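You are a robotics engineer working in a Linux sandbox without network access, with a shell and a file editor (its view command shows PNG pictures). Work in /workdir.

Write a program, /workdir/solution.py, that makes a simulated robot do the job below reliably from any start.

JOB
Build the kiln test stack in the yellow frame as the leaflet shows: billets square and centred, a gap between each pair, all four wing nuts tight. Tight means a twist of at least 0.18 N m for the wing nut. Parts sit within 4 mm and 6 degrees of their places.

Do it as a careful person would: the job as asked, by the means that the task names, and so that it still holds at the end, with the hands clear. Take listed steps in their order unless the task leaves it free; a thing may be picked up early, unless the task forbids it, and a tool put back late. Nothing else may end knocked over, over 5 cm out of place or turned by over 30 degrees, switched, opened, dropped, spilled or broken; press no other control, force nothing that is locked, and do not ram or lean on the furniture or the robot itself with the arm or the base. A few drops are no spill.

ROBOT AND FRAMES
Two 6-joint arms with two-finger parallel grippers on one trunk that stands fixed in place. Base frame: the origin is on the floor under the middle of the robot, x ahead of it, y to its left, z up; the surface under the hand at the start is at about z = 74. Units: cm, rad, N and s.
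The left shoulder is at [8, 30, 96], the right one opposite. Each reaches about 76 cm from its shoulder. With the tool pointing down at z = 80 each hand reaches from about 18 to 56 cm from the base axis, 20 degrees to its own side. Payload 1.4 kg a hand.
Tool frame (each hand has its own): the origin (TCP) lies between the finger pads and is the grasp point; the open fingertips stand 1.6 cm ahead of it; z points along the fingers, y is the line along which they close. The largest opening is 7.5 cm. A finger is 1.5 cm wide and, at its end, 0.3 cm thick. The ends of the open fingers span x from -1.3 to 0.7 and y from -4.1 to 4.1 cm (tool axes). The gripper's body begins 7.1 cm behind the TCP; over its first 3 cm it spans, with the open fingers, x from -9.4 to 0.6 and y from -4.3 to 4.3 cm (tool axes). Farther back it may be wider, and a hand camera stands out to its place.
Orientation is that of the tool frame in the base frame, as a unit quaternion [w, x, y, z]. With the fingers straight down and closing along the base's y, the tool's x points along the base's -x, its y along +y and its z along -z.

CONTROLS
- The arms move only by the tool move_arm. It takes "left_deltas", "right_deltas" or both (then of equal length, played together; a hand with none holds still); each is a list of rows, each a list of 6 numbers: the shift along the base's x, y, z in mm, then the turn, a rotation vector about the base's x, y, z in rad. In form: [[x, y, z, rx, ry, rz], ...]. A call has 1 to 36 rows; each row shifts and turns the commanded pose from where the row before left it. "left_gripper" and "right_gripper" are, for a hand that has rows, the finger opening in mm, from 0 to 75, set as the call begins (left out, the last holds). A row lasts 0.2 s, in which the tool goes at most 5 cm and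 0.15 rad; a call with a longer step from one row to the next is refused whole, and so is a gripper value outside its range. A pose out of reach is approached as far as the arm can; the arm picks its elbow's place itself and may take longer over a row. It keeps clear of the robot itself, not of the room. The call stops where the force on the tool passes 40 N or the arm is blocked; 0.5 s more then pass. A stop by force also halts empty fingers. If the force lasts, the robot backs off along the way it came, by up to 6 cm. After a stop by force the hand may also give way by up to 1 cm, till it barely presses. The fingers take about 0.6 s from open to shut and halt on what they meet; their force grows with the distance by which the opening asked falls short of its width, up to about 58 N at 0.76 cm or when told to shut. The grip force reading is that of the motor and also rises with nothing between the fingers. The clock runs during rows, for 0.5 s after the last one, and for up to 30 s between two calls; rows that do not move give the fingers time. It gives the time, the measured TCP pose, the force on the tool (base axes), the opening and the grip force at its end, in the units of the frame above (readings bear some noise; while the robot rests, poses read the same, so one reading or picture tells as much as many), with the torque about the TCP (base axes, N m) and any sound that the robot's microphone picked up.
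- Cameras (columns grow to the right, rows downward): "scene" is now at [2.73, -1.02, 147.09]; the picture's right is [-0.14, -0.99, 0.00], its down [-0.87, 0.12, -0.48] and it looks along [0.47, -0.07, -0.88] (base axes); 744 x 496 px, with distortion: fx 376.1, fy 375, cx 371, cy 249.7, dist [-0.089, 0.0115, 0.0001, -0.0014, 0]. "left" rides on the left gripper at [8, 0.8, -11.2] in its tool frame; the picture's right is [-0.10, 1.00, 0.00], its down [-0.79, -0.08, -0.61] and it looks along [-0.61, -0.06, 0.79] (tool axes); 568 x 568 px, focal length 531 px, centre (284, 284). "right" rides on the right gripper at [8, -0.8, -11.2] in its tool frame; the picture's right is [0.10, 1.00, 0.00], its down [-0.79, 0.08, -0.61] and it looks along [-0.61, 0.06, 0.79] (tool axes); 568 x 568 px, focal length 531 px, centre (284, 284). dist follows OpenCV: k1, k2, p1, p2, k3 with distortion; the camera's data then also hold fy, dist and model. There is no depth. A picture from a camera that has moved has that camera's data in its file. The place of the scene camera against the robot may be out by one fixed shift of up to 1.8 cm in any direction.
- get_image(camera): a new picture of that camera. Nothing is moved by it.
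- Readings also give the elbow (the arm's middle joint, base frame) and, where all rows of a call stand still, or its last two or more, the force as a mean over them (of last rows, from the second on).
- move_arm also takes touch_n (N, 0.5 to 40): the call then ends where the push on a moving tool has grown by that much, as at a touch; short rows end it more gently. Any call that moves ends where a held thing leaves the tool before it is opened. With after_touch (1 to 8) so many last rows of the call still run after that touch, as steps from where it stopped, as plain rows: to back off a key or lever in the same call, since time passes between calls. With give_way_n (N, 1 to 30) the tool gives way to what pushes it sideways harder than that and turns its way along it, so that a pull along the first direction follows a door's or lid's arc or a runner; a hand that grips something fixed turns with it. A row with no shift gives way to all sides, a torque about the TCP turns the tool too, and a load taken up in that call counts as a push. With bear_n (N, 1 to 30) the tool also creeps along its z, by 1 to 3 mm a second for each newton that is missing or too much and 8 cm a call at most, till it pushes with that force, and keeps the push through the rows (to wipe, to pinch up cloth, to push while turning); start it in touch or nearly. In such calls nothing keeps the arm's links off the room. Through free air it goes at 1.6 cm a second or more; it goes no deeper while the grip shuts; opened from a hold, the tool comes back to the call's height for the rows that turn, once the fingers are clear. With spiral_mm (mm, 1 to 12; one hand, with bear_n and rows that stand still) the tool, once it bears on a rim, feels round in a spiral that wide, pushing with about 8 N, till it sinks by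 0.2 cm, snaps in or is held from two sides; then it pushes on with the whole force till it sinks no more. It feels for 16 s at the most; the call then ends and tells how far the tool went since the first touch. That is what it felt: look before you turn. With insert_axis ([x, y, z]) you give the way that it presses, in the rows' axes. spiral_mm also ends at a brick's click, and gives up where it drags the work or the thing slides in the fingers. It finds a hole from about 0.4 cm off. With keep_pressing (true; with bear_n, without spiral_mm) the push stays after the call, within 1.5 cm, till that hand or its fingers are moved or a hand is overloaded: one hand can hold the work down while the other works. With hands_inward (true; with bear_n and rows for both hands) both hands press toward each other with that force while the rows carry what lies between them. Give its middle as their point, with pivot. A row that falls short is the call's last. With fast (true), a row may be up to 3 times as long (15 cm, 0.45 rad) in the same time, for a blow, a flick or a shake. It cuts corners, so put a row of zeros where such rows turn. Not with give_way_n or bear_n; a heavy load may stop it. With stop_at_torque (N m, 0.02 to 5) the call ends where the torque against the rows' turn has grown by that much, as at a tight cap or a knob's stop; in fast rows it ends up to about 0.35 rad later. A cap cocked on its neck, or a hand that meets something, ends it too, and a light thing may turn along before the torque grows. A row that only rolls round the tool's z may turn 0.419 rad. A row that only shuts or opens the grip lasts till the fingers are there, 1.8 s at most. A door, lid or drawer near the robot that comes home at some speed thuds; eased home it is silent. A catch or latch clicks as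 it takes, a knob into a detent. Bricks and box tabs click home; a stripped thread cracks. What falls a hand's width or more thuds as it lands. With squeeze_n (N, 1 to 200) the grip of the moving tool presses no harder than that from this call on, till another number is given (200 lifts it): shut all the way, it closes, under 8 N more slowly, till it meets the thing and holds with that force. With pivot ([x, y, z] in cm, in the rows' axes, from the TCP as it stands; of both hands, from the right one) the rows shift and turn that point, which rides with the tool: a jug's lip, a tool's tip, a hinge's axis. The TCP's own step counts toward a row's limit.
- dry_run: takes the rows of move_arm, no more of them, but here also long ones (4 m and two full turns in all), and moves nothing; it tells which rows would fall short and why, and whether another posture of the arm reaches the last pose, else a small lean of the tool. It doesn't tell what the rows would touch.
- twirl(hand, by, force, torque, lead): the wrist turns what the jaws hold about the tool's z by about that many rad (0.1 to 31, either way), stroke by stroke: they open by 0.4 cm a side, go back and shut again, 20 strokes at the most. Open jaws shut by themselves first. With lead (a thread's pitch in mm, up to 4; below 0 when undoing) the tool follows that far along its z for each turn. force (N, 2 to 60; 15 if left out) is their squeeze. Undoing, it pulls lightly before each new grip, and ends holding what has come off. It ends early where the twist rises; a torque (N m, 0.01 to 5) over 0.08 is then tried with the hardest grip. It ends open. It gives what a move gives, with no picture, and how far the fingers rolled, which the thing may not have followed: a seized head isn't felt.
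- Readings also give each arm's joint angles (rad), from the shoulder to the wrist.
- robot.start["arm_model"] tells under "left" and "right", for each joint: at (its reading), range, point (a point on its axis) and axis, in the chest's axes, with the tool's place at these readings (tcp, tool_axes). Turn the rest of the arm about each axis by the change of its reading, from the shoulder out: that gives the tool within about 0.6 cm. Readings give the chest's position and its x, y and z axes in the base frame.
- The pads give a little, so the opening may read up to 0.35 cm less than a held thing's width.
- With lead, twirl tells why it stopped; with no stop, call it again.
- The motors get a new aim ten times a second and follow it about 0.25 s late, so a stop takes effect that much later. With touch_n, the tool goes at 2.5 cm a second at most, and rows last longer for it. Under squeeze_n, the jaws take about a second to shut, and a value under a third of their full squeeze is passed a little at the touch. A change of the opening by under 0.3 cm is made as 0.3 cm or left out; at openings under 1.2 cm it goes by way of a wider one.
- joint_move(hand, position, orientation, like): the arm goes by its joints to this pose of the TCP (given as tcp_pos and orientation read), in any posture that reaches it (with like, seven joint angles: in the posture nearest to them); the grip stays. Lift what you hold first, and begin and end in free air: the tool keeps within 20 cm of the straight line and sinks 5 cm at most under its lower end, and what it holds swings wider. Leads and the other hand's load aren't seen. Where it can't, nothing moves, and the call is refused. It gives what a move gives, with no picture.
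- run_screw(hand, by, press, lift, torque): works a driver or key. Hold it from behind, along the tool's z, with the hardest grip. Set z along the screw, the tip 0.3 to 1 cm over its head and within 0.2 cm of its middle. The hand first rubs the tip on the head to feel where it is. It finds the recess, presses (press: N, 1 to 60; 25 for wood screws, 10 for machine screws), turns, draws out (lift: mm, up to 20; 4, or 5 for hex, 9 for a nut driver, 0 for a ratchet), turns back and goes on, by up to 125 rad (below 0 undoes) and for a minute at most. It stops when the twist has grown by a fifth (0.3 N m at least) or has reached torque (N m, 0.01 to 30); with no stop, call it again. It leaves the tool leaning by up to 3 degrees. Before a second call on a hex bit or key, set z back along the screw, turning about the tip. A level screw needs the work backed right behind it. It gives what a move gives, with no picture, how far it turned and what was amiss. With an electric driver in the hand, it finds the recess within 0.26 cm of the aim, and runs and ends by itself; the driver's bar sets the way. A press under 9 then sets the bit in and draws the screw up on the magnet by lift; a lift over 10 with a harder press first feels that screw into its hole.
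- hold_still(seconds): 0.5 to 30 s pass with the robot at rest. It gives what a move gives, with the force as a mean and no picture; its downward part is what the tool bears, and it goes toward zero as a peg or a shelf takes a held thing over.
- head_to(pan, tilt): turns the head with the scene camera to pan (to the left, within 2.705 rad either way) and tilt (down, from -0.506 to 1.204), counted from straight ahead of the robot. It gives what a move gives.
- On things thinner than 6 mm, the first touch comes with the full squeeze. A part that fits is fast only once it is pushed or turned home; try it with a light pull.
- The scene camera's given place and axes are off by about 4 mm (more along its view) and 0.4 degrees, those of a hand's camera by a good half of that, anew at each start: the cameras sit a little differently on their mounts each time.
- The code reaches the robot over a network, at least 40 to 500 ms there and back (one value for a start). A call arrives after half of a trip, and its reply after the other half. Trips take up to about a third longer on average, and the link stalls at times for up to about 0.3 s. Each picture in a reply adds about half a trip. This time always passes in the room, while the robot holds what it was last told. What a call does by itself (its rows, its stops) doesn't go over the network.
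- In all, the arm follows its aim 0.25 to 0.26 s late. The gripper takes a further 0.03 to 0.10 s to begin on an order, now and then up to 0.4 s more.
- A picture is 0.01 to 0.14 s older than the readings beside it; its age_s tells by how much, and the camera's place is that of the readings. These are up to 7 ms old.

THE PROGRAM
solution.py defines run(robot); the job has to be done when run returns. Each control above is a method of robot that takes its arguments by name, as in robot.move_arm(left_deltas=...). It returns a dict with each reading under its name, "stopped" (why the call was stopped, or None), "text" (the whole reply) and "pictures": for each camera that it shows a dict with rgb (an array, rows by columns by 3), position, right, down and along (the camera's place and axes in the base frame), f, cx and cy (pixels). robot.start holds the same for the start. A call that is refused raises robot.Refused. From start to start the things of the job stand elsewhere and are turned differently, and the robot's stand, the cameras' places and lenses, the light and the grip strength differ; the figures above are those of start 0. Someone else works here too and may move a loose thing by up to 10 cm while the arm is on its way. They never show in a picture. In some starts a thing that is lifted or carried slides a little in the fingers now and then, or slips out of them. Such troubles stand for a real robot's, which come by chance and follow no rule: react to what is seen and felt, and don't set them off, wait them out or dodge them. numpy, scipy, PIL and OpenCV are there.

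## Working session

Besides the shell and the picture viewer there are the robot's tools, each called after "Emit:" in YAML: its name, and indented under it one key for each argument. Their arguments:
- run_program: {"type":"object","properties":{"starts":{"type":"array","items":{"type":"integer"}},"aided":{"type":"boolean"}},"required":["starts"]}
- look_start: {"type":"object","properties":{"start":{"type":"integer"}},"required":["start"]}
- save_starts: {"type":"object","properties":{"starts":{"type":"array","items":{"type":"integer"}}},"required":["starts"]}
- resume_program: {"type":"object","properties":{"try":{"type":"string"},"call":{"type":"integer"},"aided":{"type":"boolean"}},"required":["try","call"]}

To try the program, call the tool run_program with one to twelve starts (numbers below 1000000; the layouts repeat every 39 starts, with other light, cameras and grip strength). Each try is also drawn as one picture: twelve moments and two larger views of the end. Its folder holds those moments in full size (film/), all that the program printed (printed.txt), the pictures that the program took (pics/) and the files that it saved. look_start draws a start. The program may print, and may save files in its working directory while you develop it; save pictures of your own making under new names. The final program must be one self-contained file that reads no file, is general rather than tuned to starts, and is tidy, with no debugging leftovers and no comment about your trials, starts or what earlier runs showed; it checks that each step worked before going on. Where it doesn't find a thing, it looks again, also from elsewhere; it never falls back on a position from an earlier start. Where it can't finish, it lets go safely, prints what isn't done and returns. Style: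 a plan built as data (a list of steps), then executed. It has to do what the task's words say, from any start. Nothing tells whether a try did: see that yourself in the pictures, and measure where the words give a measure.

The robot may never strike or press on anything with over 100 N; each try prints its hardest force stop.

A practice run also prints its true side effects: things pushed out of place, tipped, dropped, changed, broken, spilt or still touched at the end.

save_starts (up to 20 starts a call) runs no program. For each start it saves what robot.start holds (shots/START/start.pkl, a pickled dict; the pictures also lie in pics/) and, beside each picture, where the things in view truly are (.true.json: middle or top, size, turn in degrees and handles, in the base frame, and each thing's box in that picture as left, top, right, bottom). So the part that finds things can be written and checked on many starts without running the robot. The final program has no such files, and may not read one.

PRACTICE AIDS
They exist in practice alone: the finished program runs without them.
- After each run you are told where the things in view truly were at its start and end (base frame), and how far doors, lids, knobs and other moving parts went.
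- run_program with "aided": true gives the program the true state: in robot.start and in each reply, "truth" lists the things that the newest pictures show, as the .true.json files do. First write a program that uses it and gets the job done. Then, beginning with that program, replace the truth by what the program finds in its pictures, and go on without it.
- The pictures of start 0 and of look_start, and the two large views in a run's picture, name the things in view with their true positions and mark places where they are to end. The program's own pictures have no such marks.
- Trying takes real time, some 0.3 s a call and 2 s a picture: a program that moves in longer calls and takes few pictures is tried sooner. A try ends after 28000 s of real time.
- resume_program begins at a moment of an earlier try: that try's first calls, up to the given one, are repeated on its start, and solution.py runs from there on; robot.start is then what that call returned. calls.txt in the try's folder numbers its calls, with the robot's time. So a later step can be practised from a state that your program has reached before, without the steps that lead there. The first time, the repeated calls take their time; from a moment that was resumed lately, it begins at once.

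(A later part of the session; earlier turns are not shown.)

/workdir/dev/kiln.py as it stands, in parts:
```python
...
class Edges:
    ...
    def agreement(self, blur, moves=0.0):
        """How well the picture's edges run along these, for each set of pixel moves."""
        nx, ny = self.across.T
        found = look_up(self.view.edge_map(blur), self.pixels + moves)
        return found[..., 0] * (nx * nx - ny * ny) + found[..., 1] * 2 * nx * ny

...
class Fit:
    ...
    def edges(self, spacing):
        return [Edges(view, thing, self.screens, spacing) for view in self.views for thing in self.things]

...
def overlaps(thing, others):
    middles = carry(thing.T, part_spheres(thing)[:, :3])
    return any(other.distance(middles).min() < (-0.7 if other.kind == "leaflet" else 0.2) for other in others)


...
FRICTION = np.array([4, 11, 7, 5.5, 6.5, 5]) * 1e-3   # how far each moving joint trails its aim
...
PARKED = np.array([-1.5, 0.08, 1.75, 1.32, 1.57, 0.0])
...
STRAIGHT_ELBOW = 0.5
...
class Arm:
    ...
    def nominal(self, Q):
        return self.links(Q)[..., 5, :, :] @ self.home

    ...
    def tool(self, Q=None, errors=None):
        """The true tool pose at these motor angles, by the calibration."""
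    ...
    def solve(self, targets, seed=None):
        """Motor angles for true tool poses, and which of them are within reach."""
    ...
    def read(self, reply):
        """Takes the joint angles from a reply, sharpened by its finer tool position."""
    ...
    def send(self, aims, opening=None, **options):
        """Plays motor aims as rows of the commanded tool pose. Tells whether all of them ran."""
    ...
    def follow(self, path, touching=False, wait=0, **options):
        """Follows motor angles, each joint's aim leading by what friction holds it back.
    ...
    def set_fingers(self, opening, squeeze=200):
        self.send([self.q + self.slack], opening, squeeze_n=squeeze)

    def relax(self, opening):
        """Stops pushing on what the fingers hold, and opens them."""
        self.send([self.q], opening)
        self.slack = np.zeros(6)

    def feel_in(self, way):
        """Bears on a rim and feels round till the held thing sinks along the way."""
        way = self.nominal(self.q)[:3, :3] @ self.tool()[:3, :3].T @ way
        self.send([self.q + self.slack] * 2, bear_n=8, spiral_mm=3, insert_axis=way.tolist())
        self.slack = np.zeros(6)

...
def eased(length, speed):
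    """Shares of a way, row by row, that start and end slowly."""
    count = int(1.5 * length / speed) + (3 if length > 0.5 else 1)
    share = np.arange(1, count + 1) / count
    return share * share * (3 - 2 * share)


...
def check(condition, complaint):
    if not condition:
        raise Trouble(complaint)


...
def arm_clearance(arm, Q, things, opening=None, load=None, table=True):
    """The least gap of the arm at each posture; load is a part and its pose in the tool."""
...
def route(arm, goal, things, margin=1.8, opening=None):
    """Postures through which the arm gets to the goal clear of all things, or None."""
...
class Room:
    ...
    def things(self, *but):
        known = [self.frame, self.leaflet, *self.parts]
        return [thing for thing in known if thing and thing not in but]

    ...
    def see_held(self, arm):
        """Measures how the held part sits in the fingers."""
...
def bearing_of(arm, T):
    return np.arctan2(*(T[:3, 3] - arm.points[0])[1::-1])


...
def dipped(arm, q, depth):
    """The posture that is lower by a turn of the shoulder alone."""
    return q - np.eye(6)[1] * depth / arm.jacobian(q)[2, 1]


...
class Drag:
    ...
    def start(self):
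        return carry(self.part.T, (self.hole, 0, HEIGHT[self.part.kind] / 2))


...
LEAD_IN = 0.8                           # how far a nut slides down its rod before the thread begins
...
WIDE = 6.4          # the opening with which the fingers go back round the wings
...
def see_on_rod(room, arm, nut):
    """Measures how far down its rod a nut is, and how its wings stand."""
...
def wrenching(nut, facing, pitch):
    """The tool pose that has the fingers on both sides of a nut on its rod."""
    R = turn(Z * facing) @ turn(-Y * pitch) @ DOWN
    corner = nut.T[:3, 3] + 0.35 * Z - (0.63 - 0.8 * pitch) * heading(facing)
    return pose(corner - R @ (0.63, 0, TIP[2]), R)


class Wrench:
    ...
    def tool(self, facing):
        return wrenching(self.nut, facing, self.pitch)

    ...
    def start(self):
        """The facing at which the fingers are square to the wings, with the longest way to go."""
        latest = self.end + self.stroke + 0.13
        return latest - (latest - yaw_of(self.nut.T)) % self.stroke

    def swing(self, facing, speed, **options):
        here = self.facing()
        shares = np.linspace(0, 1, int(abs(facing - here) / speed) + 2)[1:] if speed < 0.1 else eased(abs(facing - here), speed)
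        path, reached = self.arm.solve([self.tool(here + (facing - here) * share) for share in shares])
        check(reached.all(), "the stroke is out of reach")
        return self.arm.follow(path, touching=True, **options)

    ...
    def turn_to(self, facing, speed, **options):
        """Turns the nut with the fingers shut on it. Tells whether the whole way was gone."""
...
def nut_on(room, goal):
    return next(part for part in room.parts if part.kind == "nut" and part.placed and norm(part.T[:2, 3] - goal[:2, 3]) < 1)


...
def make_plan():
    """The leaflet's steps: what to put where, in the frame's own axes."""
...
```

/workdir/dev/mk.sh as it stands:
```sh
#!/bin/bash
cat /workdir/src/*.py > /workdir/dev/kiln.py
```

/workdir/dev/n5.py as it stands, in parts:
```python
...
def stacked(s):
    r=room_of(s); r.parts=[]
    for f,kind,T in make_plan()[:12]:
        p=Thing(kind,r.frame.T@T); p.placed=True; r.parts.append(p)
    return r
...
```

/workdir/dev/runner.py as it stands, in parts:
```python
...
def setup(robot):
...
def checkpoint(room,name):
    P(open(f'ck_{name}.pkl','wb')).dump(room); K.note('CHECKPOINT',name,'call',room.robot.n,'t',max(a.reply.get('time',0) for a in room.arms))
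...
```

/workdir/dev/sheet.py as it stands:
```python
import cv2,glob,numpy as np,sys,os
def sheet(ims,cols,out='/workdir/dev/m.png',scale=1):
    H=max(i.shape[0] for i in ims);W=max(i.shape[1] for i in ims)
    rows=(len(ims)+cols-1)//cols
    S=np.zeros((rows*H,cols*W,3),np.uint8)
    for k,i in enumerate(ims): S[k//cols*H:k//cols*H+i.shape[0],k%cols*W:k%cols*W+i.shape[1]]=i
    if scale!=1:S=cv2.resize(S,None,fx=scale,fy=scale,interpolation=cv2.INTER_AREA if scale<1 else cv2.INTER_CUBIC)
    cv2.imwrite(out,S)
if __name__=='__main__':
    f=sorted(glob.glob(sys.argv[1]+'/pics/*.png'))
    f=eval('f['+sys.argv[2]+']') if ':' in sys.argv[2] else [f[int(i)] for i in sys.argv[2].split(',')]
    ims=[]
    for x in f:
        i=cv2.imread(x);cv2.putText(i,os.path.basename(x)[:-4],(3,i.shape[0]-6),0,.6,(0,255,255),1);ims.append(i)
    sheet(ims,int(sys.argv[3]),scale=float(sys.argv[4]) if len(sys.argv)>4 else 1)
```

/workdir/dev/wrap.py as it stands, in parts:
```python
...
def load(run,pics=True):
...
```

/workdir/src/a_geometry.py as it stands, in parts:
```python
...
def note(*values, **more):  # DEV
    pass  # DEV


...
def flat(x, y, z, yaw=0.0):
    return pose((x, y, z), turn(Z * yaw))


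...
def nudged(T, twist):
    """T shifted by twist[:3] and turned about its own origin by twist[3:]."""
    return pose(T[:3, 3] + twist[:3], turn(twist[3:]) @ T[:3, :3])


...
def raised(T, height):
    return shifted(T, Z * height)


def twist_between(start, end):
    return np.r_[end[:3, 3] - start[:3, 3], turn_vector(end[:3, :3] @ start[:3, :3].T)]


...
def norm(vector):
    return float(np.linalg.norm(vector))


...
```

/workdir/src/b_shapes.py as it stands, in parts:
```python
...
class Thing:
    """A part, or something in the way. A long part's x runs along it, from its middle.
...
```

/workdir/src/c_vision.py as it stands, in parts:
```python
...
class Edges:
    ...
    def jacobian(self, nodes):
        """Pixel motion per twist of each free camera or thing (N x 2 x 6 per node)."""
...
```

```bash
cd /workdir/dev; cat > n7.py <<'E'
from n6 import *
for s in (3,20,15):
    r=stacked(s)
    for f,kind,T in make_plan()[20:]:
        n=Thing('nut',raised(r.frame.T@T,-1.5)@flat(0,0,0,1.0)); n.placed=True; r.parts.append(n)
    nut=r.parts[-1]; step=np.pi/24
    for arm in r.arms:
      print(s,arm.side,norm((nut.T[:3,3]-arm.points[0])[:2]),np.degrees(bearing_of(arm,nut.T)))
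      for pitch in (.45,.55,.6,.65,.7,.75,.8,.85,.9):
        facings = bearing_of(arm, nut.T) + step * np.arange(-13, 14)
        Q, reached = arm.solve([[raised(wrenching(nut, facing, pitch), up) for up in (0,3)] for facing in facings])
        g=arm_clearance(arm,Q[:,0],r.things(nut,r.frame),WIDE)
        print('%.2f'%pitch,''.join('.' if not a.all() else 'e' if q[:,2].min()<STRAIGHT_ELBOW+.1 else 'x' if x<-.1 else 'O' for a,q,x in zip(reached,Q,g)),' '.join('%.1f'%x for x in g[4:-4:2]))
E
python3 n7.py
```

```text
3 left 57.48084432101094 -29.18425944448853
0.45 ........................... -2.5 -2.7 -2.1 -1.1 -1.0 -1.2 -1.5 -1.8 -2.3 -2.7
0.55 ...........eOOOe........... -2.3 -1.4 -0.9 0.8 1.4 1.9 2.1 0.9 -2.1 -3.5
0.60 .........OOOOOOOOO......... -2.1 -1.0 0.4 0.8 1.4 1.9 2.1 2.1 -1.6 -2.7
0.65 ........OOOOOOOOOOO........ -1.9 -1.1 0.4 0.9 1.4 1.9 2.1 2.1 -0.5 -2.9
0.70 .......OOOOOOOOOOOOO....... -1.7 0.4 0.4 0.9 1.5 1.9 2.1 2.1 1.9 -2.7
0.75 .......OOOOOOOOOOOOO....... -1.5 0.4 0.4 0.9 1.5 1.9 1.5 2.1 1.9 -2.1
0.80 ......OOOOOOOOOOOOOOO...... -1.2 0.4 0.4 0.9 1.5 1.9 0.8 1.6 1.9 -1.9
0.85 ......OOOOOOOOOOOOOOO...... -1.4 0.4 0.4 0.9 1.5 1.9 0.0 1.0 1.9 -1.8
0.90 ......OOOOOOOOOOxxOOO...... -1.2 0.4 0.4 1.0 1.5 1.8 -0.7 0.5 1.9 -1.7
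3 right 59.51299033920922 32.49417047027586
0.45 ........................... -5.6 -2.9 -2.6 -2.7 -2.1 -2.0 -2.7 -2.6 -3.4 -5.6
0.55 ........................... -4.3 -2.3 -1.8 -1.2 0.1 0.2 -1.1 -1.8 -3.2 -4.3
0.60 .............e............. -3.6 -2.2 -1.6 2.1 1.8 1.3 0.7 -1.1 -2.2 -4.0
0.65 ..........eOOOOOe.......... -3.5 -1.8 1.2 2.1 1.8 1.3 0.7 -0.6 -2.0 -3.6
0.70 .........OOOOOOOOO......... -3.1 -1.7 2.1 2.1 1.8 1.3 0.8 0.4 -1.6 -3.0
0.75 ........OOOOOOOOOOO........ -3.6 -1.4 1.5 2.1 1.8 1.4 0.8 0.4 -0.8 -3.6
0.80 .......eOOOOOOOOOOOe....... -3.7 0.3 0.8 1.7 1.8 1.4 0.8 0.4 -0.9 -3.9
0.85 .......OOOOOOOOOOOOO....... -3.3 1.7 0.0 1.2 1.9 1.4 0.8 0.4 -0.1 -3.3
0.90 ......exxxOOOOOOOOOOe...... -3.1 1.4 -0.7 0.7 1.8 1.4 0.8 0.4 -0.8 -2.7
20 left 60.06675208366452 -33.33513704763497
0.45 ........................... -6.4 -3.8 -2.3 -2.1 -2.1 -2.0 -2.3 -1.4 -3.8 -6.4
0.55 ........................... -5.2 -2.1 -1.9 -1.4 -1.1 -1.1 -1.6 -1.8 -1.9 -5.2
0.60 ........................... -4.5 -2.0 -1.7 -0.5 1.3 1.8 0.1 -1.9 -2.1 -4.5
0.65 ...........eOOOe........... -3.8 -1.8 -1.1 0.7 1.3 1.8 2.1 -1.0 -1.8 -3.8
0.70 .........eOOOOOOOe......... -3.1 -1.6 0.4 0.7 1.3 1.8 2.1 2.1 -2.0 -4.0
0.75 ........eOOOOOOOOOe........ -2.4 -1.1 0.4 0.7 1.3 1.8 1.6 1.9 -2.1 -3.5
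0.80 ........OOOOOOOOOOO........ -1.9 -0.8 0.4 0.8 1.3 1.8 0.9 1.2 -1.1 -3.4
0.85 .......OOOOOOOOOOOOO....... -1.8 0.0 0.4 0.8 1.3 1.8 0.1 0.5 1.8 -3.9
0.90 .......OOOOOOOOOxxOO....... -1.5 0.4 0.4 0.8 1.3 1.8 -0.5 -0.1 2.0 -3.8
20 right 56.99265981765485 28.267636800377094
0.45 ........................... -4.0 -2.0 -1.7 -1.2 -0.7 -0.6 -1.2 -1.7 -2.1 -4.0
0.55 ..........eOOOOOe.......... -2.5 -1.8 2.1 2.1 1.9 1.4 0.9 0.4 -1.6 -2.4
0.60 ........eOOOOOOOOOe........ -2.9 -1.2 2.1 2.1 1.9 1.5 0.9 0.4 -1.2 -2.0
0.65 ........OOOOOOOOOOO........ -2.4 1.1 2.1 2.1 1.9 1.5 0.9 0.4 -0.7 -2.0
0.70 .......OOOOOOOOOOOOO....... -2.1 1.8 2.1 2.1 1.9 1.5 0.9 0.4 0.4 -2.2
0.75 ......eOOOOOOOOOOOOOe...... -1.9 1.8 1.5 2.0 1.9 1.5 0.9 0.4 0.4 -2.5
0.80 ......OOOOOOOOOOOOOOO...... -1.5 1.9 0.8 1.3 1.9 1.5 1.0 0.4 0.4 -2.3
0.85 ......OOOOOOOOOOOOOOO...... -1.6 1.9 0.0 0.7 1.9 1.5 1.0 0.4 0.2 -2.4
0.90 .....eOOxxOOOOOOOOOOxe..... -1.2 1.9 -0.7 0.2 1.9 1.5 1.0 0.4 -0.4 -2.3
15 left 62.96115056034901 -37.134385710665086
0.45 ........................... -9.9 -7.7 -5.8 -4.1 -2.9 -2.9 -4.1 -5.8 -7.7 -9.9
0.55 ........................... -9.0 -5.9 -3.1 -1.4 -1.5 -1.0 -0.8 -3.1 -5.9 -8.9
0.60 ........................... -8.4 -5.0 -1.6 -2.0 -1.8 -1.4 -0.6 -1.6 -4.9 -8.4
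0.65 ........................... -7.9 -3.9 -1.1 -1.7 -1.4 -1.4 -1.9 -0.3 -3.9 -7.9
0.70 ........................... -7.3 -2.8 -1.5 -1.1 1.2 1.7 -1.1 -1.8 -2.7 -7.3
0.75 ...........eOOOe........... -6.7 -1.5 -1.5 0.6 1.2 1.7 1.9 -2.0 -1.8 -6.7
0.80 ..........OOOOOOO.......... -6.1 -1.0 -1.1 0.6 1.2 1.7 1.3 -1.7 -1.2 -6.1
0.85 .........OOOOOOOOO......... -5.5 -0.5 0.4 0.6 1.2 1.7 0.7 0.2 -1.6 -5.5
0.90 ........OOOOOOOOOxx........ -4.9 -0.5 0.4 0.6 1.2 1.7 0.2 -0.5 -1.7 -4.8
15 right 54.81108737375539 23.654348834496698
0.45 ...........eOOOe........... -2.0 -1.3 2.0 2.2 2.0 1.6 1.0 0.4 -1.3 -1.9
0.55 .......eOOOOOOOOOOOe....... -1.3 1.7 2.0 2.2 2.0 1.6 1.0 0.5 0.4 -1.2
0.60 .......OOOOOOOOOOOOO....... -1.4 1.7 2.0 2.2 2.0 1.6 1.1 0.5 0.4 -1.3
0.65 ......OOOOOOOOOOOOOOO...... -1.1 1.7 2.0 2.2 2.0 1.6 1.1 0.5 0.4 -1.0
0.70 ......OOOOOOOOOOOOOOO...... -1.0 1.7 2.0 2.2 2.0 1.6 1.1 0.5 0.4 -1.1
0.75 .....OOOOOOOOOOOOOOOOO..... 0.1 1.7 1.8 1.7 2.0 1.7 1.1 0.5 0.4 -0.9
0.80 .....OOOOOOOOOOOOOOOOO..... 1.2 1.7 1.2 0.9 2.0 1.7 1.1 0.6 0.4 0.4
0.85 .....OOOOOOOOOOOOOOOOO..... 1.2 1.7 0.6 0.2 2.0 1.7 1.2 0.6 0.4 -0.1
0.90 .....OOOOxxOOOOOOOOOOx..... 1.2 1.7 0.0 -0.4 1.7 1.7 1.1 0.6 0.4 -0.8
```

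```bash
cd /workdir; cat > dev/ed.py <<'E'
def sub(f,a,b,n=1):
    f='/workdir/src/'+f+'.py'
    s=open(f).read(); assert s.count(a)>=1,(f,a); open(f,'w').write(s.replace(a,b) if n==0 else s.replace(a,b,n))
E
cd dev; python3 - <<'E'
from ed import sub
sub('j_nuts','(0, 0.15, 0.3, 0.45, 0.6, 0.75, 0.9)','(0, 0.15, 0.3, 0.45, 0.6, 0.7, 0.8, 0.87)')
sub('j_nuts','''        usable = reached.all(1) & (Q[..., 2] > STRAIGHT_ELBOW + 0.1).all(1)
''','''        usable = reached.all(1)
''')
sub('j_nuts','count = round(stroke / step) + 3','count = round(stroke / step) + 2')
sub('j_nuts','facings[first + 1], stroke','facings[first] + step / 2, stroke')
sub('j_nuts','''        path, reached = self.arm.solve([self.tool(here + (facing - here) * share) for share in shares])
        check(reached.all(), "the stroke is out of reach")
''','''        path, _ = self.arm.solve([self.tool(here + (facing - here) * share) for share in shares])
''')
E
cat >> runner.py <<'E'
_resume2=resume
def resume(robot,run,name):
    room=_resume2(robot,run,name)
    if not hasattr(room,'blanks'): room.blanks=[]
    for a in room.arms:
        if not hasattr(a,'torque'): a.torque=np.zeros(3)
    return room
E
bash mk.sh; export OMP_NUM_THREADS=1 OPENBLAS_NUM_THREADS=1; python3 n6.py "(3,20,15,0,2)" | grep 'W '
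cat > ../solution.py <<'E'
import sys; sys.path.insert(0,'/workdir/dev')
import kiln as K, runner as R, traceback
def run(robot):
    robot=R.setup(robot)
    room=R.resume(robot,'016','11')
    try:
        for i,(f,kind,T) in list(enumerate(K.make_plan()))[12:14]:
            f(room,kind,room.frame.T@T)
            R.checkpoint(room,i)
    except Exception:
        print(traceback.format_exc()[-600:])
E
```

```text
3 [48 -5] 5s  |u L0.60(3) |l [l-0.8] L0.30(1) |l [r-0.8] R0.45(2) |l [rL-1.6] [r-0.8] R0.15(0)  W r0.00/180 r0.60/90 l0.15/180 l0.80/90
20 [ 48 -10] 3s  |u L0.78(5) |u L0.30(1) |u R0.45(2) |l [r1.1] R0.15(0)  W r0.00/180 r0.60/90 r0.15/180 r0.80/90
15 [ 48 -15] 4s  |u L0.78(5) |l [l1.1] R0.15(0) |l [rL1.9] [r-0.8] R0.45(2) |l [r-0.8] R0.15(0)  W r0.00/180 r0.45/90 r0.15/180 r0.70/90
0 [ 38 -10] 3s  |l [l-0.8] L0.45(2) |l [l1.1] L0.15(0) |u R0.15(0) |l [r1.1] R0.00(0)  W r0.00/180 r0.15/180 r0.00/180 r0.30/90
2 [43 10] 2s  |u L0.30(1) |u L0.00(0) |u R0.60(3) |u R0.30(1)  W l0.15/180 l0.60/90 l0.00/180 l0.30/90
```

Emit:
resume_program:
  try: "016_start39"
  call: 325

```text
start 39: the program ran to its end; ended at 703 s after 40 calls; force stops 0; side effects: none; picture: runs/026_start39/film.png
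truly, at the start (base frame, cm): red-ended billet middle [32.0, 7.5, 75.5], turned 10.0 degrees; red-ended billet middle [34.4, -36.1, 75.5], turned 1.0 degrees; drilled sticker middle [48.9, 15.4, 74.8], turned -2.0 degrees; drilled sticker middle [51.6, -31.9, 74.8], turned -158.0 degrees; green-ended billet middle [31.9, -26.4, 75.2], turned -2.0 degrees; green-ended billet middle [33.9, 25.5, 75.2], turned 12.0 degrees; drilled sticker middle [65.3, 19.7, 74.8], turned -108.0 degrees; drilled sticker middle [61.2, -32.6, 74.8], turned -2.0 degrees; blue-ended billet middle [35.0, 16.1, 74.9], turned 0.0 degrees; blue-ended billet middle [37.5, -46.1, 74.9], turned 3.0 degrees; clamp bar middle [53.5, -10.7, 74.9], turned 3.0 degrees; clamp bar middle [60.6, -4.3, 74.9], turned -3.0 degrees; wing nut middle [27.3, 35.6, 74.8], turned -12.0 degrees; wing nut middle [52.9, 36.2, 74.8], turned -112.0 degrees; wing nut middle [24.2, -54.9, 74.8], turned 59.0 degrees; wing nut middle [38.5, -52.4, 75.1], turned -8.0 degrees
truly, at the end (base frame, cm): red-ended billet middle [34.3, -9.9, 78.1], turned -90.0 degrees; drilled sticker middle [38.0, -2.9, 80.4], turned 90.0 degrees; drilled sticker middle [37.9, -17.0, 80.4], turned -90.0 degrees; green-ended billet middle [41.7, -10.5, 82.4], turned 90.0 degrees; green-ended billet middle [34.3, -9.8, 82.4], turned -90.0 degrees; drilled sticker middle [38.1, -3.0, 84.4], turned -90.0 degrees; drilled sticker middle [37.9, -17.0, 84.4], turned -90.0 degrees; blue-ended billet middle [34.2, -10.0, 86.1], turned -90.0 degrees; blue-ended billet middle [41.7, -10.1, 86.1], turned 90.0 degrees; clamp bar middle [38.0, -2.9, 87.9], turned -90.0 degrees; clamp bar middle [38.0, -17.1, 87.9], turned 90.0 degrees; wing nut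 middle [46.2, -3.0, 90.6], turned 51.0 degrees; wing nut middle [24.2, -54.9, 74.8], turned 59.0 degrees; wing nut middle [38.5, -52.4, 75.1], turned -8.0 degrees; leaflet middle [75.4, -15.9, 87.3], turned -87.0 degrees
~~~~^^^^^^
  File "/workdir/dev/kiln.py", line 1941, in approach
    room.go(self.arm, self.arm.solve(raised(self.tool(self.end + 0.6 * self.stroke), 2.8))[0], WIDE)
    ~~~~~~~^^^^^^^^^^^^^^^^^^^^^^^^^^^^^^^^^^^^^^^^^^^^^^^^^^^^^^^^^^^^^^^^^^^^^^^^^^^^^^^^^^^^^^^^^
  File "/workdir/dev/kiln.py", line 1151, in go
    self.park(other)
    ~~~~~~~~~^^^^^^^
  File "/workdir/dev/kiln.py", line 1164, in park
    self.travel(arm, PARKED)
    ~~~~~~~~~~~^^^^^^^^^^^^^
  File "/workdir/dev/kiln.py", line 1160, in travel
    raise Trouble("no free way for the arm")
kiln.Trouble: no free way for the arm
```

```bash
cd /workdir; cut -c1-200 runs/026_start39/notes.txt; cat dev/ov.py; cd dev; python3 ov.py 026 1,2,3,4,8,9,13,14 4 0.5
```

```text
3 nut 0.65 [55.31 35.31 74.81] -112.58 False <1>
3 nut 0.17 [54.04 35.77 74.10] 97.15 True <2>
3 nut move left 4.98 [55.26 35.31 74.86] False -0.79 [54.70 33.97 74.25] 0.29
5 fit left (nut) 0.90 142 0.04 [0.00 0.01 0.01 | 0.0 -0.0 -0.0]
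5 found nut True [55.27 35.26 74.86] -112.57 <3>
6 settle 0 0.11
7 settle 0 0.08
8 closed 3.86 [-1.20 1.00 -0.30]
10 held nut (0.88 113) [0.03 -0.02 -0.05 | 1.4 0.1 -0.2] <4>
12 held nut (0.84 109) [-0.01 -0.00 0.01 | 0.1 0.4 -0.4] <5>
13 set down [0.04 0.02 0.01 | 0.2 -0.1 -0.3] [1.70 -0.50 -0.10]
16 fit left (nut) 0.83 126 0.01 [-0.00 0.01 -0.00 | -0.0 0.0 0.0]
16 found nut True [54.72 33.89 74.00] 175.89 <6>
16 nut move left 1.62 [54.72 33.89 74.00] True 0.45 [47.18 -3.64 90.30] 0.00
19 fit left (nut) 0.85 128 0.02 [0.00 -0.01 -0.00 | -0.0 0.0 -0.0]
19 found nut True [54.73 34.03 74.00] 175.91 <7>
20 settle 0 0.26
23 settle 2 0.03
24 closed 3.86 [0.60 -0.10 1.80]
26 held nut (0.87 117) [0.12 -0.03 -0.07 | -0.1 -0.8 -0.0] <8>
28 held nut (0.90 120) [-0.00 -0.00 -0.01 | -0.4 0.4 0.1] <9>
33 settle 5 0.07
34 held nut (0.86 115) [-0.03 -0.00 0.02 | -0.1 0.1 0.1] <10>
34 settle 0 0.06
35 dipped [-0.05 0.00 -0.05 | 0.6 0.9 0.0] [-0.50 0.10 -0.50]
36 felt [0.14 -0.18 -1.03 | -0.3 -0.4 0.3] [-3.70 3.10 9.50] None
37 held nut (0.84 112) [-0.03 -0.00 0.02 | -0.1 0.7 0.1] <11>
40 on rod (0.88 294) [0.05 -0.01 0.72] 51.57 expected 0.70 51.18 <12>
40 CHECKPOINT 12 call 40 t 703.30
40 wrench right 4.96 0.30 -8.64 90.00
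import sys,glob,cv2
from sheet import sheet
d=sorted(glob.glob(f'/workdir/runs/{sys.argv[1]}*'))[0]
sheet([cv2.imread(f'{d}/ov/{int(i):03d}.jpg') for i in sys.argv[2].split(',')],int(sys.argv[3]),scale=float(sys.argv[4]) if len(sys.argv)>4 else 1)[ WARN:0@0.019] global loadsave.cpp:275 findDecoder imread_('/workdir/runs/026_start39/ov/013.jpg'): can't open/read file: check file path/integrity
[ WARN:0@0.019] global loadsave.cpp:275 findDecoder imread_('/workdir/runs/026_start39/ov/014.jpg'): can't open/read file: check file path/integrity
Traceback (most recent call last):
  File "/workdir/dev/ov.py", line 4, in <module>
    sheet([cv2.imread(f'{d}/ov/{int(i):03d}.jpg') for i in sys.argv[2].split(',')],int(sys.argv[3]),scale=float(sys.argv[4]) if len(sys.argv)>4 else 1)
    ~~~~~^^^^^^^^^^^^^^^^^^^^^^^^^^^^^^^^^^^^^^^^^^^^^^^^^^^^^^^^^^^^^^^^^^^^^^^^^^^^^^^^^^^^^^^^^^^^^^^^^^^^^^^^^^^^^^^^^^^^^^^^^^^^^^^^^^^^^^^^^^^^^^
  File "/workdir/dev/sheet.py", line 3, in sheet
    H=max(i.shape[0] for i in ims);W=max(i.shape[1] for i in ims)
  File "/workdir/dev/sheet.py", line 3, in <genexpr>
    H=max(i.shape[0] for i in ims);W=max(i.shape[1] for i in ims)
          ^^^^^^^
AttributeError: 'NoneType' object has no attribute 'shape'
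```

View /workdir/dev/m.png

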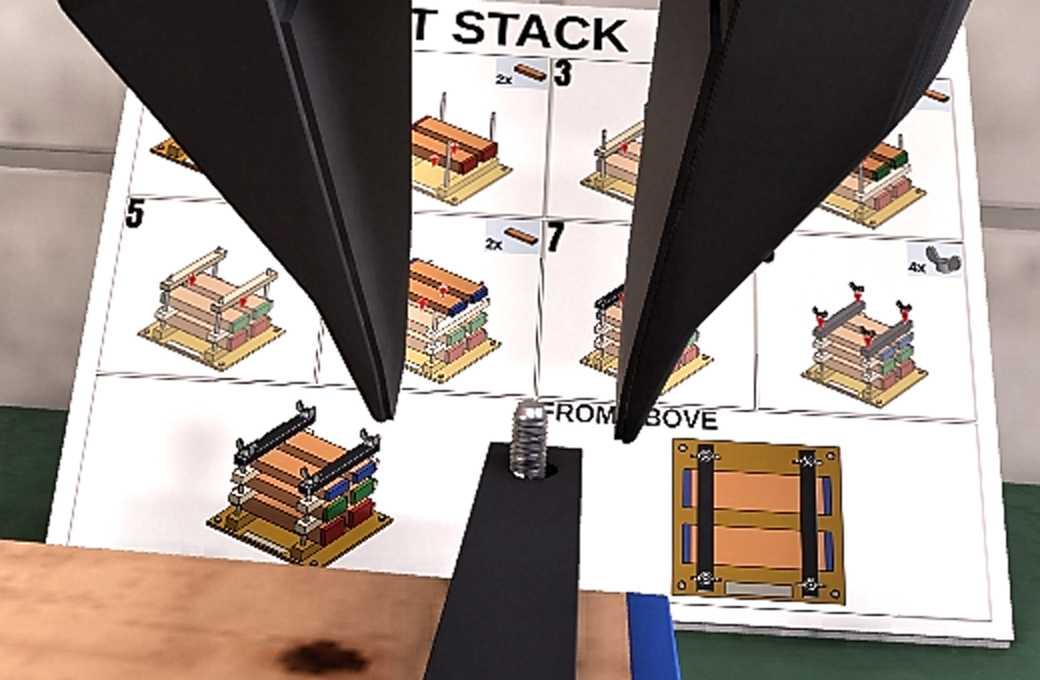

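```bash
cd /workdir/dev; python3 ov.py 026 1,2,3,4,6,8,11,12 4 0.45; cat > n8.py <<'E'
from dbg import *
import runner as R
room=R.resume(None,'026','12'); arm=room.arms[0]
print(arm.q,arm.opening,arm.tool()[:3,3],arm.held)
for t in room.things():
    g=arm_clearance(arm,np.array([arm.q,PARKED]),[t])
    if g.min()<3: print(t.kind,t.T[:3,3],g)
Q=arm.q+(PARKED-arm.q)*np.linspace(0,1,21)[:,None]
print(arm_clearance(arm,Q,room.things())); print(arm.tool(Q)[:,:3,3].T)
for m in(1.8,.9,.4): t=time.time(); print(route(arm,PARKED,room.things(),m),time.time()-t)
E
python3 n8.py
```

```text
[ 0.68  0.87  0.89  1.02  1.59 -0.02] 4.87 [47.01 -3.56 90.63] None
frame [ 38.94 -10.59  74.  ] [1.85 3.  ]
blue [ 42.66 -10.57  86.1 ] [2. 3.]
bar [39.12 -3.45 87.9 ] [0.67 3.  ]
nut [47.18 -3.64 89.52] [0.42 3.  ]
[0.42 0.7  3.   3.   3.   3.   3.   3.   3.   3.   3.   3.   3.   3.   3.   3.   3.   3.   3.   3.   3.  ]
[[47.01 49.45 51.21 52.29 52.71 52.48 51.64 50.23 48.29 45.88 43.06 39.91 36.49 32.87 29.14 25.35 21.58 17.9  14.37 11.05  7.98]
 [-3.56  1.7   7.1  12.56 18.   23.32 28.45 33.32 37.86 42.02 45.75 49.01 51.78 54.02 55.74 56.94 57.62 57.82 57.55 56.86 55.79]
 [90.63 91.28 91.9  92.5  93.06 93.6  94.1  94.57 95.01 95.41 95.79 96.13 96.43 96.7  96.94 97.15 97.33 97.47 97.58 97.66 97.7 ]]
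None 0.8261733055114746
None 0.8257932662963867
None 0.8674287796020508
```

View /workdir/dev/m.png

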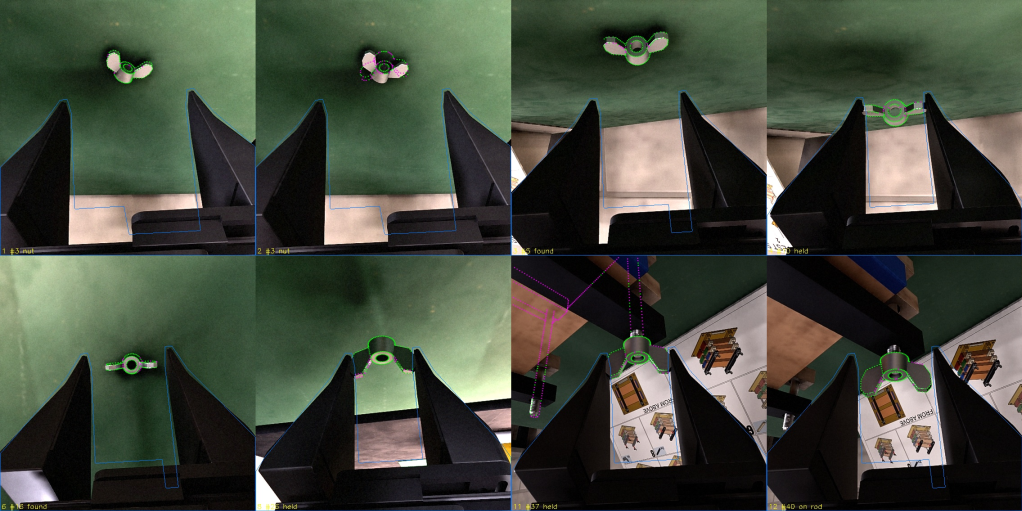

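```bash
cd /workdir/dev; python3 - <<'E'
from wrap import *
s,L=load('026')
for n,name,k,r,t in L[33:40]:
    if name=='move_arm':
        print(n,{a:(np.round(b,2).tolist() if 'deltas' not in a else np.round(np.sum(b,0),2).tolist()+[len(b)]) for a,b in k.items()})
        print('   ',[l for l in r['text'].split('\n') if not l.startswith(('right','chest','head','left_elbow','left_orie','left_joint','left joints'))])
E
```

```text
35 {'left_deltas': [-1.09, 0.88, -19.34, 0.02, 0.03, 0.0, 8]}
    ['time: 682.6', 'left_tcp_pos: [46.17, -2.12, 92.38]', 'left_force: [-0.5, 0.1, -0.5]', 'left_ft_torque: [-0.02, 0.03, -0.01]', 'left_width: 3.86', 'left_finger_force: 58.1']
36 {'left_deltas': [0.0, 0.0, 0.0, 0.0, 0.0, 0.0, 2], 'bear_n': 8, 'spiral_mm': 3, 'insert_axis': [-0.03, 0.04, -1.0]}
    ['time: 700.4', 'left_tcp_pos: [46.3, -2.28, 91.34]', 'left_force: [-3.7, 3.1, 9.5]', 'left_mean force: [-2.46, 2.07, 7.94]', 'left_ft_torque: [-0.08, -0.01, 0.0]', 'left_width: 3.86', 'left_finger_force: 57.4', 'the left tool went since the first touch: [-0.01, 0.0, -0.03]']
38 {'left_deltas': [0.0, 0.0, 0.0, 0.0, 0.0, 0.0, 1], 'squeeze_n': 200, 'left_gripper': 49.0}
    ['time: 701.7', 'left_tcp_pos: [46.3, -2.28, 89.0]', 'left_force: [-0.3, -0.8, 1.2]', 'left_mean force: [-0.56, 0.92, 2.49]', 'left_ft_torque: [0.04, 0.05, 0.01]', 'left_width: 4.87', 'left_finger_force: 0.0']
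39 {'left_deltas': [-0.08, 0.31, 21.38, 0.01, 0.01, -0.0, 5]}
    ['time: 703.3', 'left_tcp_pos: [46.39, -2.34, 90.26]', 'left_force: [-1.2, 0.6, -0.5]', 'left_ft_torque: [0.03, -0.03, 0.02]', 'left_width: 4.87', 'left_finger_force: 0.1']
```

```bash
cd /workdir/dev; cat > n9.py <<'E'
from dbg import *
from wrap import *
import runner as R
room=R.resume(None,'026','12'); arm=room.arms[0]; arm.held=None
s,L=load('026')
arm.read(L[38][3]); cmd=arm.nominal(arm.q+np.sign(arm.slack)*FRICTION*.8)
for row in L[38][2]['left_deltas'][::-1]: cmd=nudged(cmd,-np.array(row)/(10,10,10,1,1,1))
arm.read(L[35][3]); print('true lead',twist_between(arm.nominal(arm.q),cmd)*(1,1,1,57,57,57))
J=arm.jacobian(arm.q); Ks=np.array([80,80,80,10,10,10.])
for F in (arm.force,np.array(L[35][3]['left_mean force'])):
  lead=-(J.T@np.r_[F/100,arm.torque])/Ks; print(lead,J@lead*(1,1,1,57,57,57))
E
python3 n9.py
```

```text
true lead [ 0.32  0.08 -2.63  0.85  0.51  0.21]
[ 0.    0.06  0.02 -0.06  0.   -0.  ] [ 0.49 -0.43 -3.21  0.75  0.85 -0.1 ]
[ 0.    0.05  0.02 -0.03  0.   -0.  ] [-0.01  0.01 -2.89  1.52  1.71 -0.07]
```

```bash
cd /workdir/dev; python3 - <<'E'
from ed import sub
sub('f_room','end_gaps - 0.15 + 0.15 * travel','end_gaps - 0.15 + margin / 12 * travel')
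sub('e_arm','''    def relax(self, opening):
        """Stops pushing on what the fingers hold, and opens them."""
        self.send([self.q], opening)
''','''    def relax(self):
        """Stops pushing on what the hand touches."""
        self.send([self.q])
''')
sub('e_arm','''insert_axis=way.tolist())
        self.slack = np.zeros(6)
''','''insert_axis=way.tolist())
        self.slack = -self.jacobian(self.q).T @ np.r_[self.force / 100, self.torque] / STIFFNESS
''')
sub('e_arm','''JERK =''','''STIFFNESS = np.array([80, 80, 80, 10, 10, 10])         # N m per rad
JERK =''')
sub('j_nuts','''        depth = nut.T[2, 3] - goal[2, 3] + 0.3
        arm.follow([dipped(arm, arm.q, depth * share) for share in eased(depth, 0.3)], touching=True)
        note("dipped", twist_between(goal, nut.T), arm.force)
        arm.feel_in(-goal[:3, 2])
        note("felt", twist_between(goal, nut.T), arm.force, arm.reply["stopped"])
        room.see_held(arm)
''','''        depth = nut.T[2, 3] - goal[2, 3] + LEAD_IN + 0.4
        arm.follow([dipped(arm, arm.q, depth * share) for share in eased(depth, 0.3)], touching=True)
        note("dipped", twist_between(goal, nut.T), arm.force)
        if nut.T[2, 3] > goal[2, 3] - 0.6:
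            arm.feel_in(-Z)
            note("felt", twist_between(goal, nut.T), arm.force, arm.reply["stopped"])
        arm.relax()
        room.see_held(arm)
''')
sub('j_nuts','''        self.arm.relax(WIDE)
''','''        self.arm.relax()
        self.arm.set_fingers(WIDE)
''')
E
bash mk.sh; sed -i 's/\[12:14\]/[12:16]/' ../solution.py
```

```text
(no output)
```

Emit:
resume_program:
  try: "016_start39"
  call: 325

```text
start 39: the program ran to its end; ended at 1113 s after 196 calls; force stops 0; side effects: none; picture: runs/027_start39/film.png
truly, at the start (base frame, cm): red-ended billet middle [32.0, 7.5, 75.5], turned 10.0 degrees; red-ended billet middle [34.4, -36.1, 75.5], turned 1.0 degrees; drilled sticker middle [48.9, 15.4, 74.8], turned -2.0 degrees; drilled sticker middle [51.6, -31.9, 74.8], turned -158.0 degrees; green-ended billet middle [31.9, -26.4, 75.2], turned -2.0 degrees; green-ended billet middle [33.9, 25.5, 75.2], turned 12.0 degrees; drilled sticker middle [65.3, 19.7, 74.8], turned -108.0 degrees; drilled sticker middle [61.2, -32.6, 74.8], turned -2.0 degrees; blue-ended billet middle [35.0, 16.1, 74.9], turned 0.0 degrees; blue-ended billet middle [37.5, -46.1, 74.9], turned 3.0 degrees; clamp bar middle [53.5, -10.7, 74.9], turned 3.0 degrees; clamp bar middle [60.6, -4.3, 74.9], turned -3.0 degrees; wing nut middle [27.3, 35.6, 74.8], turned -12.0 degrees; wing nut middle [52.9, 36.2, 74.8], turned -112.0 degrees; wing nut middle [24.2, -54.9, 74.8], turned 59.0 degrees; wing nut middle [38.5, -52.4, 75.1], turned -8.0 degrees
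truly, at the end (base frame, cm): red-ended billet middle [34.3, -9.9, 78.1], turned -90.0 degrees; red-ended billet middle [41.7, -10.2, 78.1], turned 90.0 degrees; drilled sticker middle [38.0, -2.9, 80.4], turned 90.0 degrees; drilled sticker middle [37.9, -17.0, 80.4], turned -90.0 degrees; green-ended billet middle [41.7, -10.5, 82.4], turned 90.0 degrees; green-ended billet middle [34.4, -9.8, 82.4], turned -90.0 degrees; drilled sticker middle [38.1, -3.0, 84.4], turned -90.0 degrees; drilled sticker middle [37.9, -17.0, 84.4], turned -90.0 degrees; blue-ended billet middle [34.2, -10.0, 86.1], turned -90.0 degrees; blue-ended billet middle [41.7, -10.1, 86.1], turned 90.0 degrees; clamp bar middle [37.9, -2.9, 87.9], turned -90.0 degrees; clamp bar middle [37.9, -17.1, 87.9], turned 90.0 degrees; wing nut middle [29.8, -3.0, 89.9], turned -162.0 degrees; wing nut middle [24.2, -54.9, 74.8], turned 59.0 degrees; steel tray middle [35.0, 81.0, 75.2], turned -90.0 degrees
```

```bash
cd /workdir; grep -v -E ' (held|settle|found|fit) ' runs/027_start39/notes.txt | cut -c1-170
```

```text
3 nut 0.65 [55.28 35.31 74.84] -112.61 False <1>
3 nut 0.19 [53.97 35.74 74.13] 107.40 True <2>
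3 nut move left 4.98 [55.26 35.30 74.86] False -0.79 [54.70 33.97 74.25] 0.29
9 closed 3.86 [-0.90 -0.40 0.20]
14 set down [0.06 -0.06 0.08 | -0.4 -0.2 -0.2] [-0.60 0.40 0.10]
17 nut move left 1.62 [54.67 33.75 74.00] True 0.45 [47.18 -3.64 90.30] 0.00
23 closed 3.86 [-1.90 -0.40 1.50]
34 dipped [-0.09 0.04 -0.19 | 0.8 0.9 -0.1] [0.30 0.70 4.10]
40 on rod (0.89 259) [0.02 -0.05 0.73] 50.26 expected 0.70 50.53 <12>
40 CHECKPOINT 12 call 40 t 690.20
40 wrench right 4.96 0.30 -8.64 90.00
44 on rod (0.93 201) [-0.01 0.05 0.65] 50.22 expected 0.73 50.26 <13>
47 turned 58.85 [0.00 0.01 0.10 | -0.0 0.2 0.1] 1.57 [-0.30 -0.60 -0.50] M 0.08 713.70 None
49 turned 90.13 [0.22 -0.03 0.31 | -0.3 -0.6 -0.0] 3.86 [-2.70 -3.70 -0.40] M 0.05 720.50 None
51 turned 90.41 [0.21 -0.02 0.36 | -0.1 -0.5 -0.0] 1.55 [-3.10 -2.30 0.50] M 0.05 726.90 None
53 turned 90.11 [0.19 0.01 0.45 | -0.3 -0.4 0.1] 3.86 [1.00 -0.60 -0.20] M 0.07 733.90 None
55 turned 90.25 [0.25 -0.01 0.38 | -0.1 -0.4 0.1] 1.55 [-1.40 -2.20 -1.60] M 0.06 741.00 None
57 turned 90.53 [0.22 -0.00 0.40 | -0.3 -0.2 -0.2] 3.86 [-0.70 -2.70 -0.40] M 0.05 747.20 None
59 turned 89.91 [0.27 -0.01 0.47 | -0.3 -0.4 -0.1] 1.55 [-0.90 -3.20 -0.10] M 0.02 753.60 None
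61 turned 90.29 [0.32 -0.03 0.39 | -0.4 -0.5 -0.1] 3.86 [-0.90 -0.40 1.50] M 0.01 760.00 None
63 turned 90.57 [0.27 -0.00 0.47 | -0.3 -0.2 -0.6] 1.55 [-1.60 -2.00 -1.00] M 0.04 766.50 None
65 turned 89.79 [0.34 0.00 0.41 | -0.5 -0.6 -0.0] 3.86 [-1.90 -2.90 -0.30] M -0.00 772.80 None
67 turned 90.42 [0.32 0.00 0.45 | -0.5 -0.3 -0.3] 1.55 [-2.60 -3.50 -0.10] M 0.03 779.20 None
69 turned 90.07 [0.33 -0.01 0.42 | -0.7 -0.3 -0.4] 3.86 [-4.00 -2.70 -0.20] M 0.04 785.40 None
71 on rod (0.91 231) [-0.05 0.05 0.29] 78.12 expected 0.28 81.01 <14>
73 turned 86.82 [0.18 0.00 0.27 | -0.3 0.5 -0.4] 1.57 [-0.10 -1.70 0.20] M 0.09 792.70 None
75 turned 89.98 [0.34 0.00 0.52 | -0.8 -0.4 -0.6] 3.86 [-1.30 -3.20 -0.20] M 0.03 799.10 None
77 turned 89.82 [0.34 -0.01 0.47 | -0.6 -0.4 -0.3] 1.55 [0.00 -2.00 0.50] M 0.03 805.50 None
79 turned 90.21 [0.37 -0.01 0.54 | -0.7 -0.6 -0.3] 3.86 [0.70 -0.70 1.30] M 0.09 812.00 None
81 turned 90.32 [0.50 -0.03 0.56 | -0.4 -0.5 -0.4] 1.46 [0.20 -1.10 0.20] M -0.00 818.80 None
83 turned 89.65 [0.40 -0.01 0.51 | -0.7 -0.6 0.0] 3.86 [-0.20 -0.70 0.50] M 0.04 826.00 None
85 turned 90.73 [0.22 0.01 0.62 | -0.7 0.2 -0.6] 1.44 [-1.20 -1.70 -0.30] M 0.02 832.40 None
87 turned 10.91 [0.68 0.31 0.67 | -0.5 -2.2 78.8] 2.58 [0.40 -1.60 0.20] M -0.07 837.80 stopped in row 6 (right hand): the torque grew by the amount asked; the commanded 
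89 on rod (0.91 244) [-0.08 0.03 0.15] 3.99 expected 0.07 70.11 <15>
91 turned 12.20 [0.17 0.00 0.48 | -0.2 -0.1 0.7] 1.55 [0.90 1.20 -0.40] M 0.03 843.70 None
93 turned 91.36 [0.11 -0.08 0.41 | -0.6 0.1 0.3] 3.86 [-4.00 -3.60 0.20] M 0.07 849.90 None
95 turned 90.13 [0.12 -0.05 0.45 | 0.1 0.2 0.9] 1.55 [-0.60 -1.00 0.60] M 0.07 856.30 None
97 turned 91.26 [0.16 -0.01 0.46 | -0.5 -0.0 0.6] 3.86 [0.10 0.50 0.00] M 0.02 862.90 None
99 on rod (0.93 175) [-0.03 0.01 -0.01] 78.41 expected 0.05 81.95 <16>
102 CHECKPOINT 13 call 102 t 869.40
106 nut 0.49 [28.78 36.28 74.77] -11.46 False <17>
106 nut 0.48 [28.70 36.27 74.86] -11.09 False <18>
106 nut move left 3.66 [28.73 36.27 74.86] False 1.12 [29.10 37.47 74.21] 0.24
111 closed 3.86 [-0.30 -0.10 1.80]
117 set down [0.16 0.09 -0.02 | 0.1 -0.4 -0.0] [-0.80 0.50 1.30]
120 nut move left 0.66 [29.24 37.43 74.00] True 0.15 [30.78 -3.54 90.30] 0.00
127 closed 3.86 [-0.80 0.20 0.80]
140 dipped [0.04 -0.08 -1.02 | 1.0 0.9 -0.6] [-0.80 2.00 1.70]
145 on rod (0.92 250) [0.01 -0.02 0.76] 36.14 expected 0.70 35.96 <29>
145 CHECKPOINT 14 call 145 t 944.10
145 wrench right 0.50 0 -46.89 180.00
148 on rod (0.97 255) [-0.02 0.03 0.69] 36.27 expected 0.76 36.14 <30>
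151 turned 83.47 [0.06 -0.05 -0.03 | -0.3 -0.3 0.0] 1.57 [1.10 1.10 0.00] M -0.03 967.10 None
153 turned 179.27 [-0.01 0.02 -0.11 | -0.6 -0.2 0.5] 1.57 [-0.30 -0.40 0.80] M 0.02 977.80 None
155 turned 179.37 [0.01 -0.01 -0.10 | -0.6 -0.2 0.9] 1.57 [1.10 -0.60 0.90] M 0.06 988.70 None
157 turned 133.11 [-0.04 0.00 -0.15 | -0.3 -0.0 47.9] 1.57 [-1.80 -0.90 0.10] M -0.04 998.20 stopped in row 14 (right hand): the torque grew by the amount asked; the comm
159 turned 47.69 [0.04 -0.01 0.53 | 0.5 0.1 0.9] 1.55 [1.20 1.40 4.40] M 0.04 1002.20 None
161 turned 116.22 [-0.21 -0.02 -0.14 | -0.3 1.4 65.2] 1.57 [-1.80 -0.60 -0.30] M 0.00 1011.80 stopped in row 14 (right hand): the torque grew by the amount asked; the com
163 turned 26.68 [0.03 -0.04 -0.28 | 0.1 0.7 39.2] 1.57 [-1.60 -1.20 0.50] M -0.01 1015.60 stopped in row 7 (right hand): the torque grew by the amount asked; the command
165 turned 38.24 [0.09 -0.05 -0.11 | -0.6 0.0 1.3] 1.57 [0.60 0.70 1.00] M 0.06 1019.60 None
167 turned 180.66 [-0.07 0.11 -0.30 | -0.6 0.8 1.6] 1.57 [0.60 -1.50 -0.10] M 0.04 1029.40 None
169 turned 180.84 [-0.04 0.05 -0.36 | -0.7 0.4 1.6] 1.55 [1.00 -0.50 -0.30] M 0.02 1039.70 None
171 on rod (0.92 242) [-0.01 0.02 0.34] 127.12 expected 0.29 134.76 <31>
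173 turned 173.80 [0.17 -0.10 -0.10 | -0.7 -0.1 1.5] 1.57 [1.40 1.40 1.10] M 0.05 1050.20 None
175 turned 139.11 [-0.11 0.06 -0.32 | -0.2 0.7 43.1] 1.57 [-1.40 -1.10 -0.40] M 0.00 1059.60 stopped in row 15 (right hand): the torque grew by the amount asked; the comm
177 turned 1.04 [-0.05 0.03 -0.23 | -0.2 0.5 42.6] 1.57 [0.20 1.80 -0.60] M -0.02 1063.10 stopped in row 4 (right hand): the torque grew by the amount asked; the commande
179 turned 3.49 [-0.05 0.07 -0.26 | 0.0 0.4 39.6] 1.57 [-1.20 -0.60 -0.60] M -0.01 1066.40 stopped in row 5 (right hand): the torque grew by the amount asked; the command
181 turned 33.17 [-0.01 0.03 -0.21 | -0.4 0.6 6.7] 1.57 [-0.80 -0.40 0.10] M -0.03 1071.10 stopped in row 8 (right hand): the torque grew by the amount asked; the command
183 turned 102.00 [-0.23 -0.04 -0.32 | -0.3 0.0 85.3] 1.57 [-0.30 -0.70 -0.60] M 0.01 1080.40 stopped in row 13 (right hand): the torque grew by the amount asked; the com
185 turned 84.64 [0.01 0.07 -0.12 | 0.2 0.4 1.4] 1.55 [0.40 -0.20 0.70] M 0.03 1085.00 None
187 turned 125.14 [-0.09 0.05 -0.27 | 0.0 0.8 56.9] 1.55 [-1.60 -0.80 0.40] M 0.01 1094.50 stopped in row 14 (right hand): the torque grew by the amount asked; the comman
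189 turned 56.15 [0.03 0.03 -0.25 | 0.1 0.3 0.9] 1.55 [0.60 -0.10 0.30] M 0.03 1099.20 None
191 turned 104.54 [0.05 0.13 -0.34 | -0.1 0.4 76.8] 1.53 [-1.20 -0.40 -0.10] M 0.01 1108.20 stopped in row 13 (right hand): the torque grew by the amount asked; the comma
193 on rod (0.92 237) [-0.01 0.03 0.04] 17.50 expected 0.06 29.91 <32>
196 CHECKPOINT 15 call 196 t 1113.20
```

```bash
cd /workdir/dev; python3 - <<'E'
from ed import sub
sub('j_nuts','''        shares = np.linspace(0, 1, int(abs(facing - here) / speed) + 2)[1:] if speed < 0.1 else eased(abs(facing - here), speed)
        path, _ = self.arm.solve([self.tool(here + (facing - here) * share) for share in shares])
''','''        facings = np.linspace(here, facing, int(abs(facing - here) / speed) + 2)[1:]
        path, _ = self.arm.solve([self.tool(facing) for facing in facings])
''')
sub('j_nuts','self.swing(self.start(), 0.36, opening=WIDE, wait=1, fast=True)','self.swing(self.start(), 0.135, opening=WIDE, wait=1)')
sub('j_nuts','wrench.turn_to(wrench.end, 0.33, fast=True, stop_at_torque=0.3)','wrench.turn_to(wrench.end, 0.135, stop_at_torque=0.3)')
sub('e_arm',' / (3 if options.get("fast") else 1)','')
sub('j_nuts','''        best = max(best, (edges.agreement(1).sum() / max(len(edges.points), 110), nut), key=lambda guess: guess[0])
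''','''        score = edges.agreement(1).sum() / max(len(edges.points), 110)
        if score > best[0] and not overlaps(nut, others):
            best = score, nut
''')
sub('j_nuts','score > 0.36 and not overlaps(seen, others)','score > 0.36')
E
bash mk.sh; tail -1 ../runs/027_start39/calls.txt | cut -c1-100
cat > ../solution.py <<'E'
import sys; sys.path.insert(0,'/workdir/dev')
import kiln as K, runner as R, traceback
def run(robot):
    robot=R.setup(robot)
    room=R.resume(robot,'027','15')
    try:
        for i in (22,23,22):
            f,kind,T=K.make_plan()[i]
            f(room,kind,room.frame.T@T)
            K.see_on_rod(room,room.arms[1],K.nut_on(room,room.frame.T@T))
            R.checkpoint(room,i)
    except Exception:
        print(traceback.format_exc()[-600:])
E
```

```text
521 1113.2 s move_arm
```

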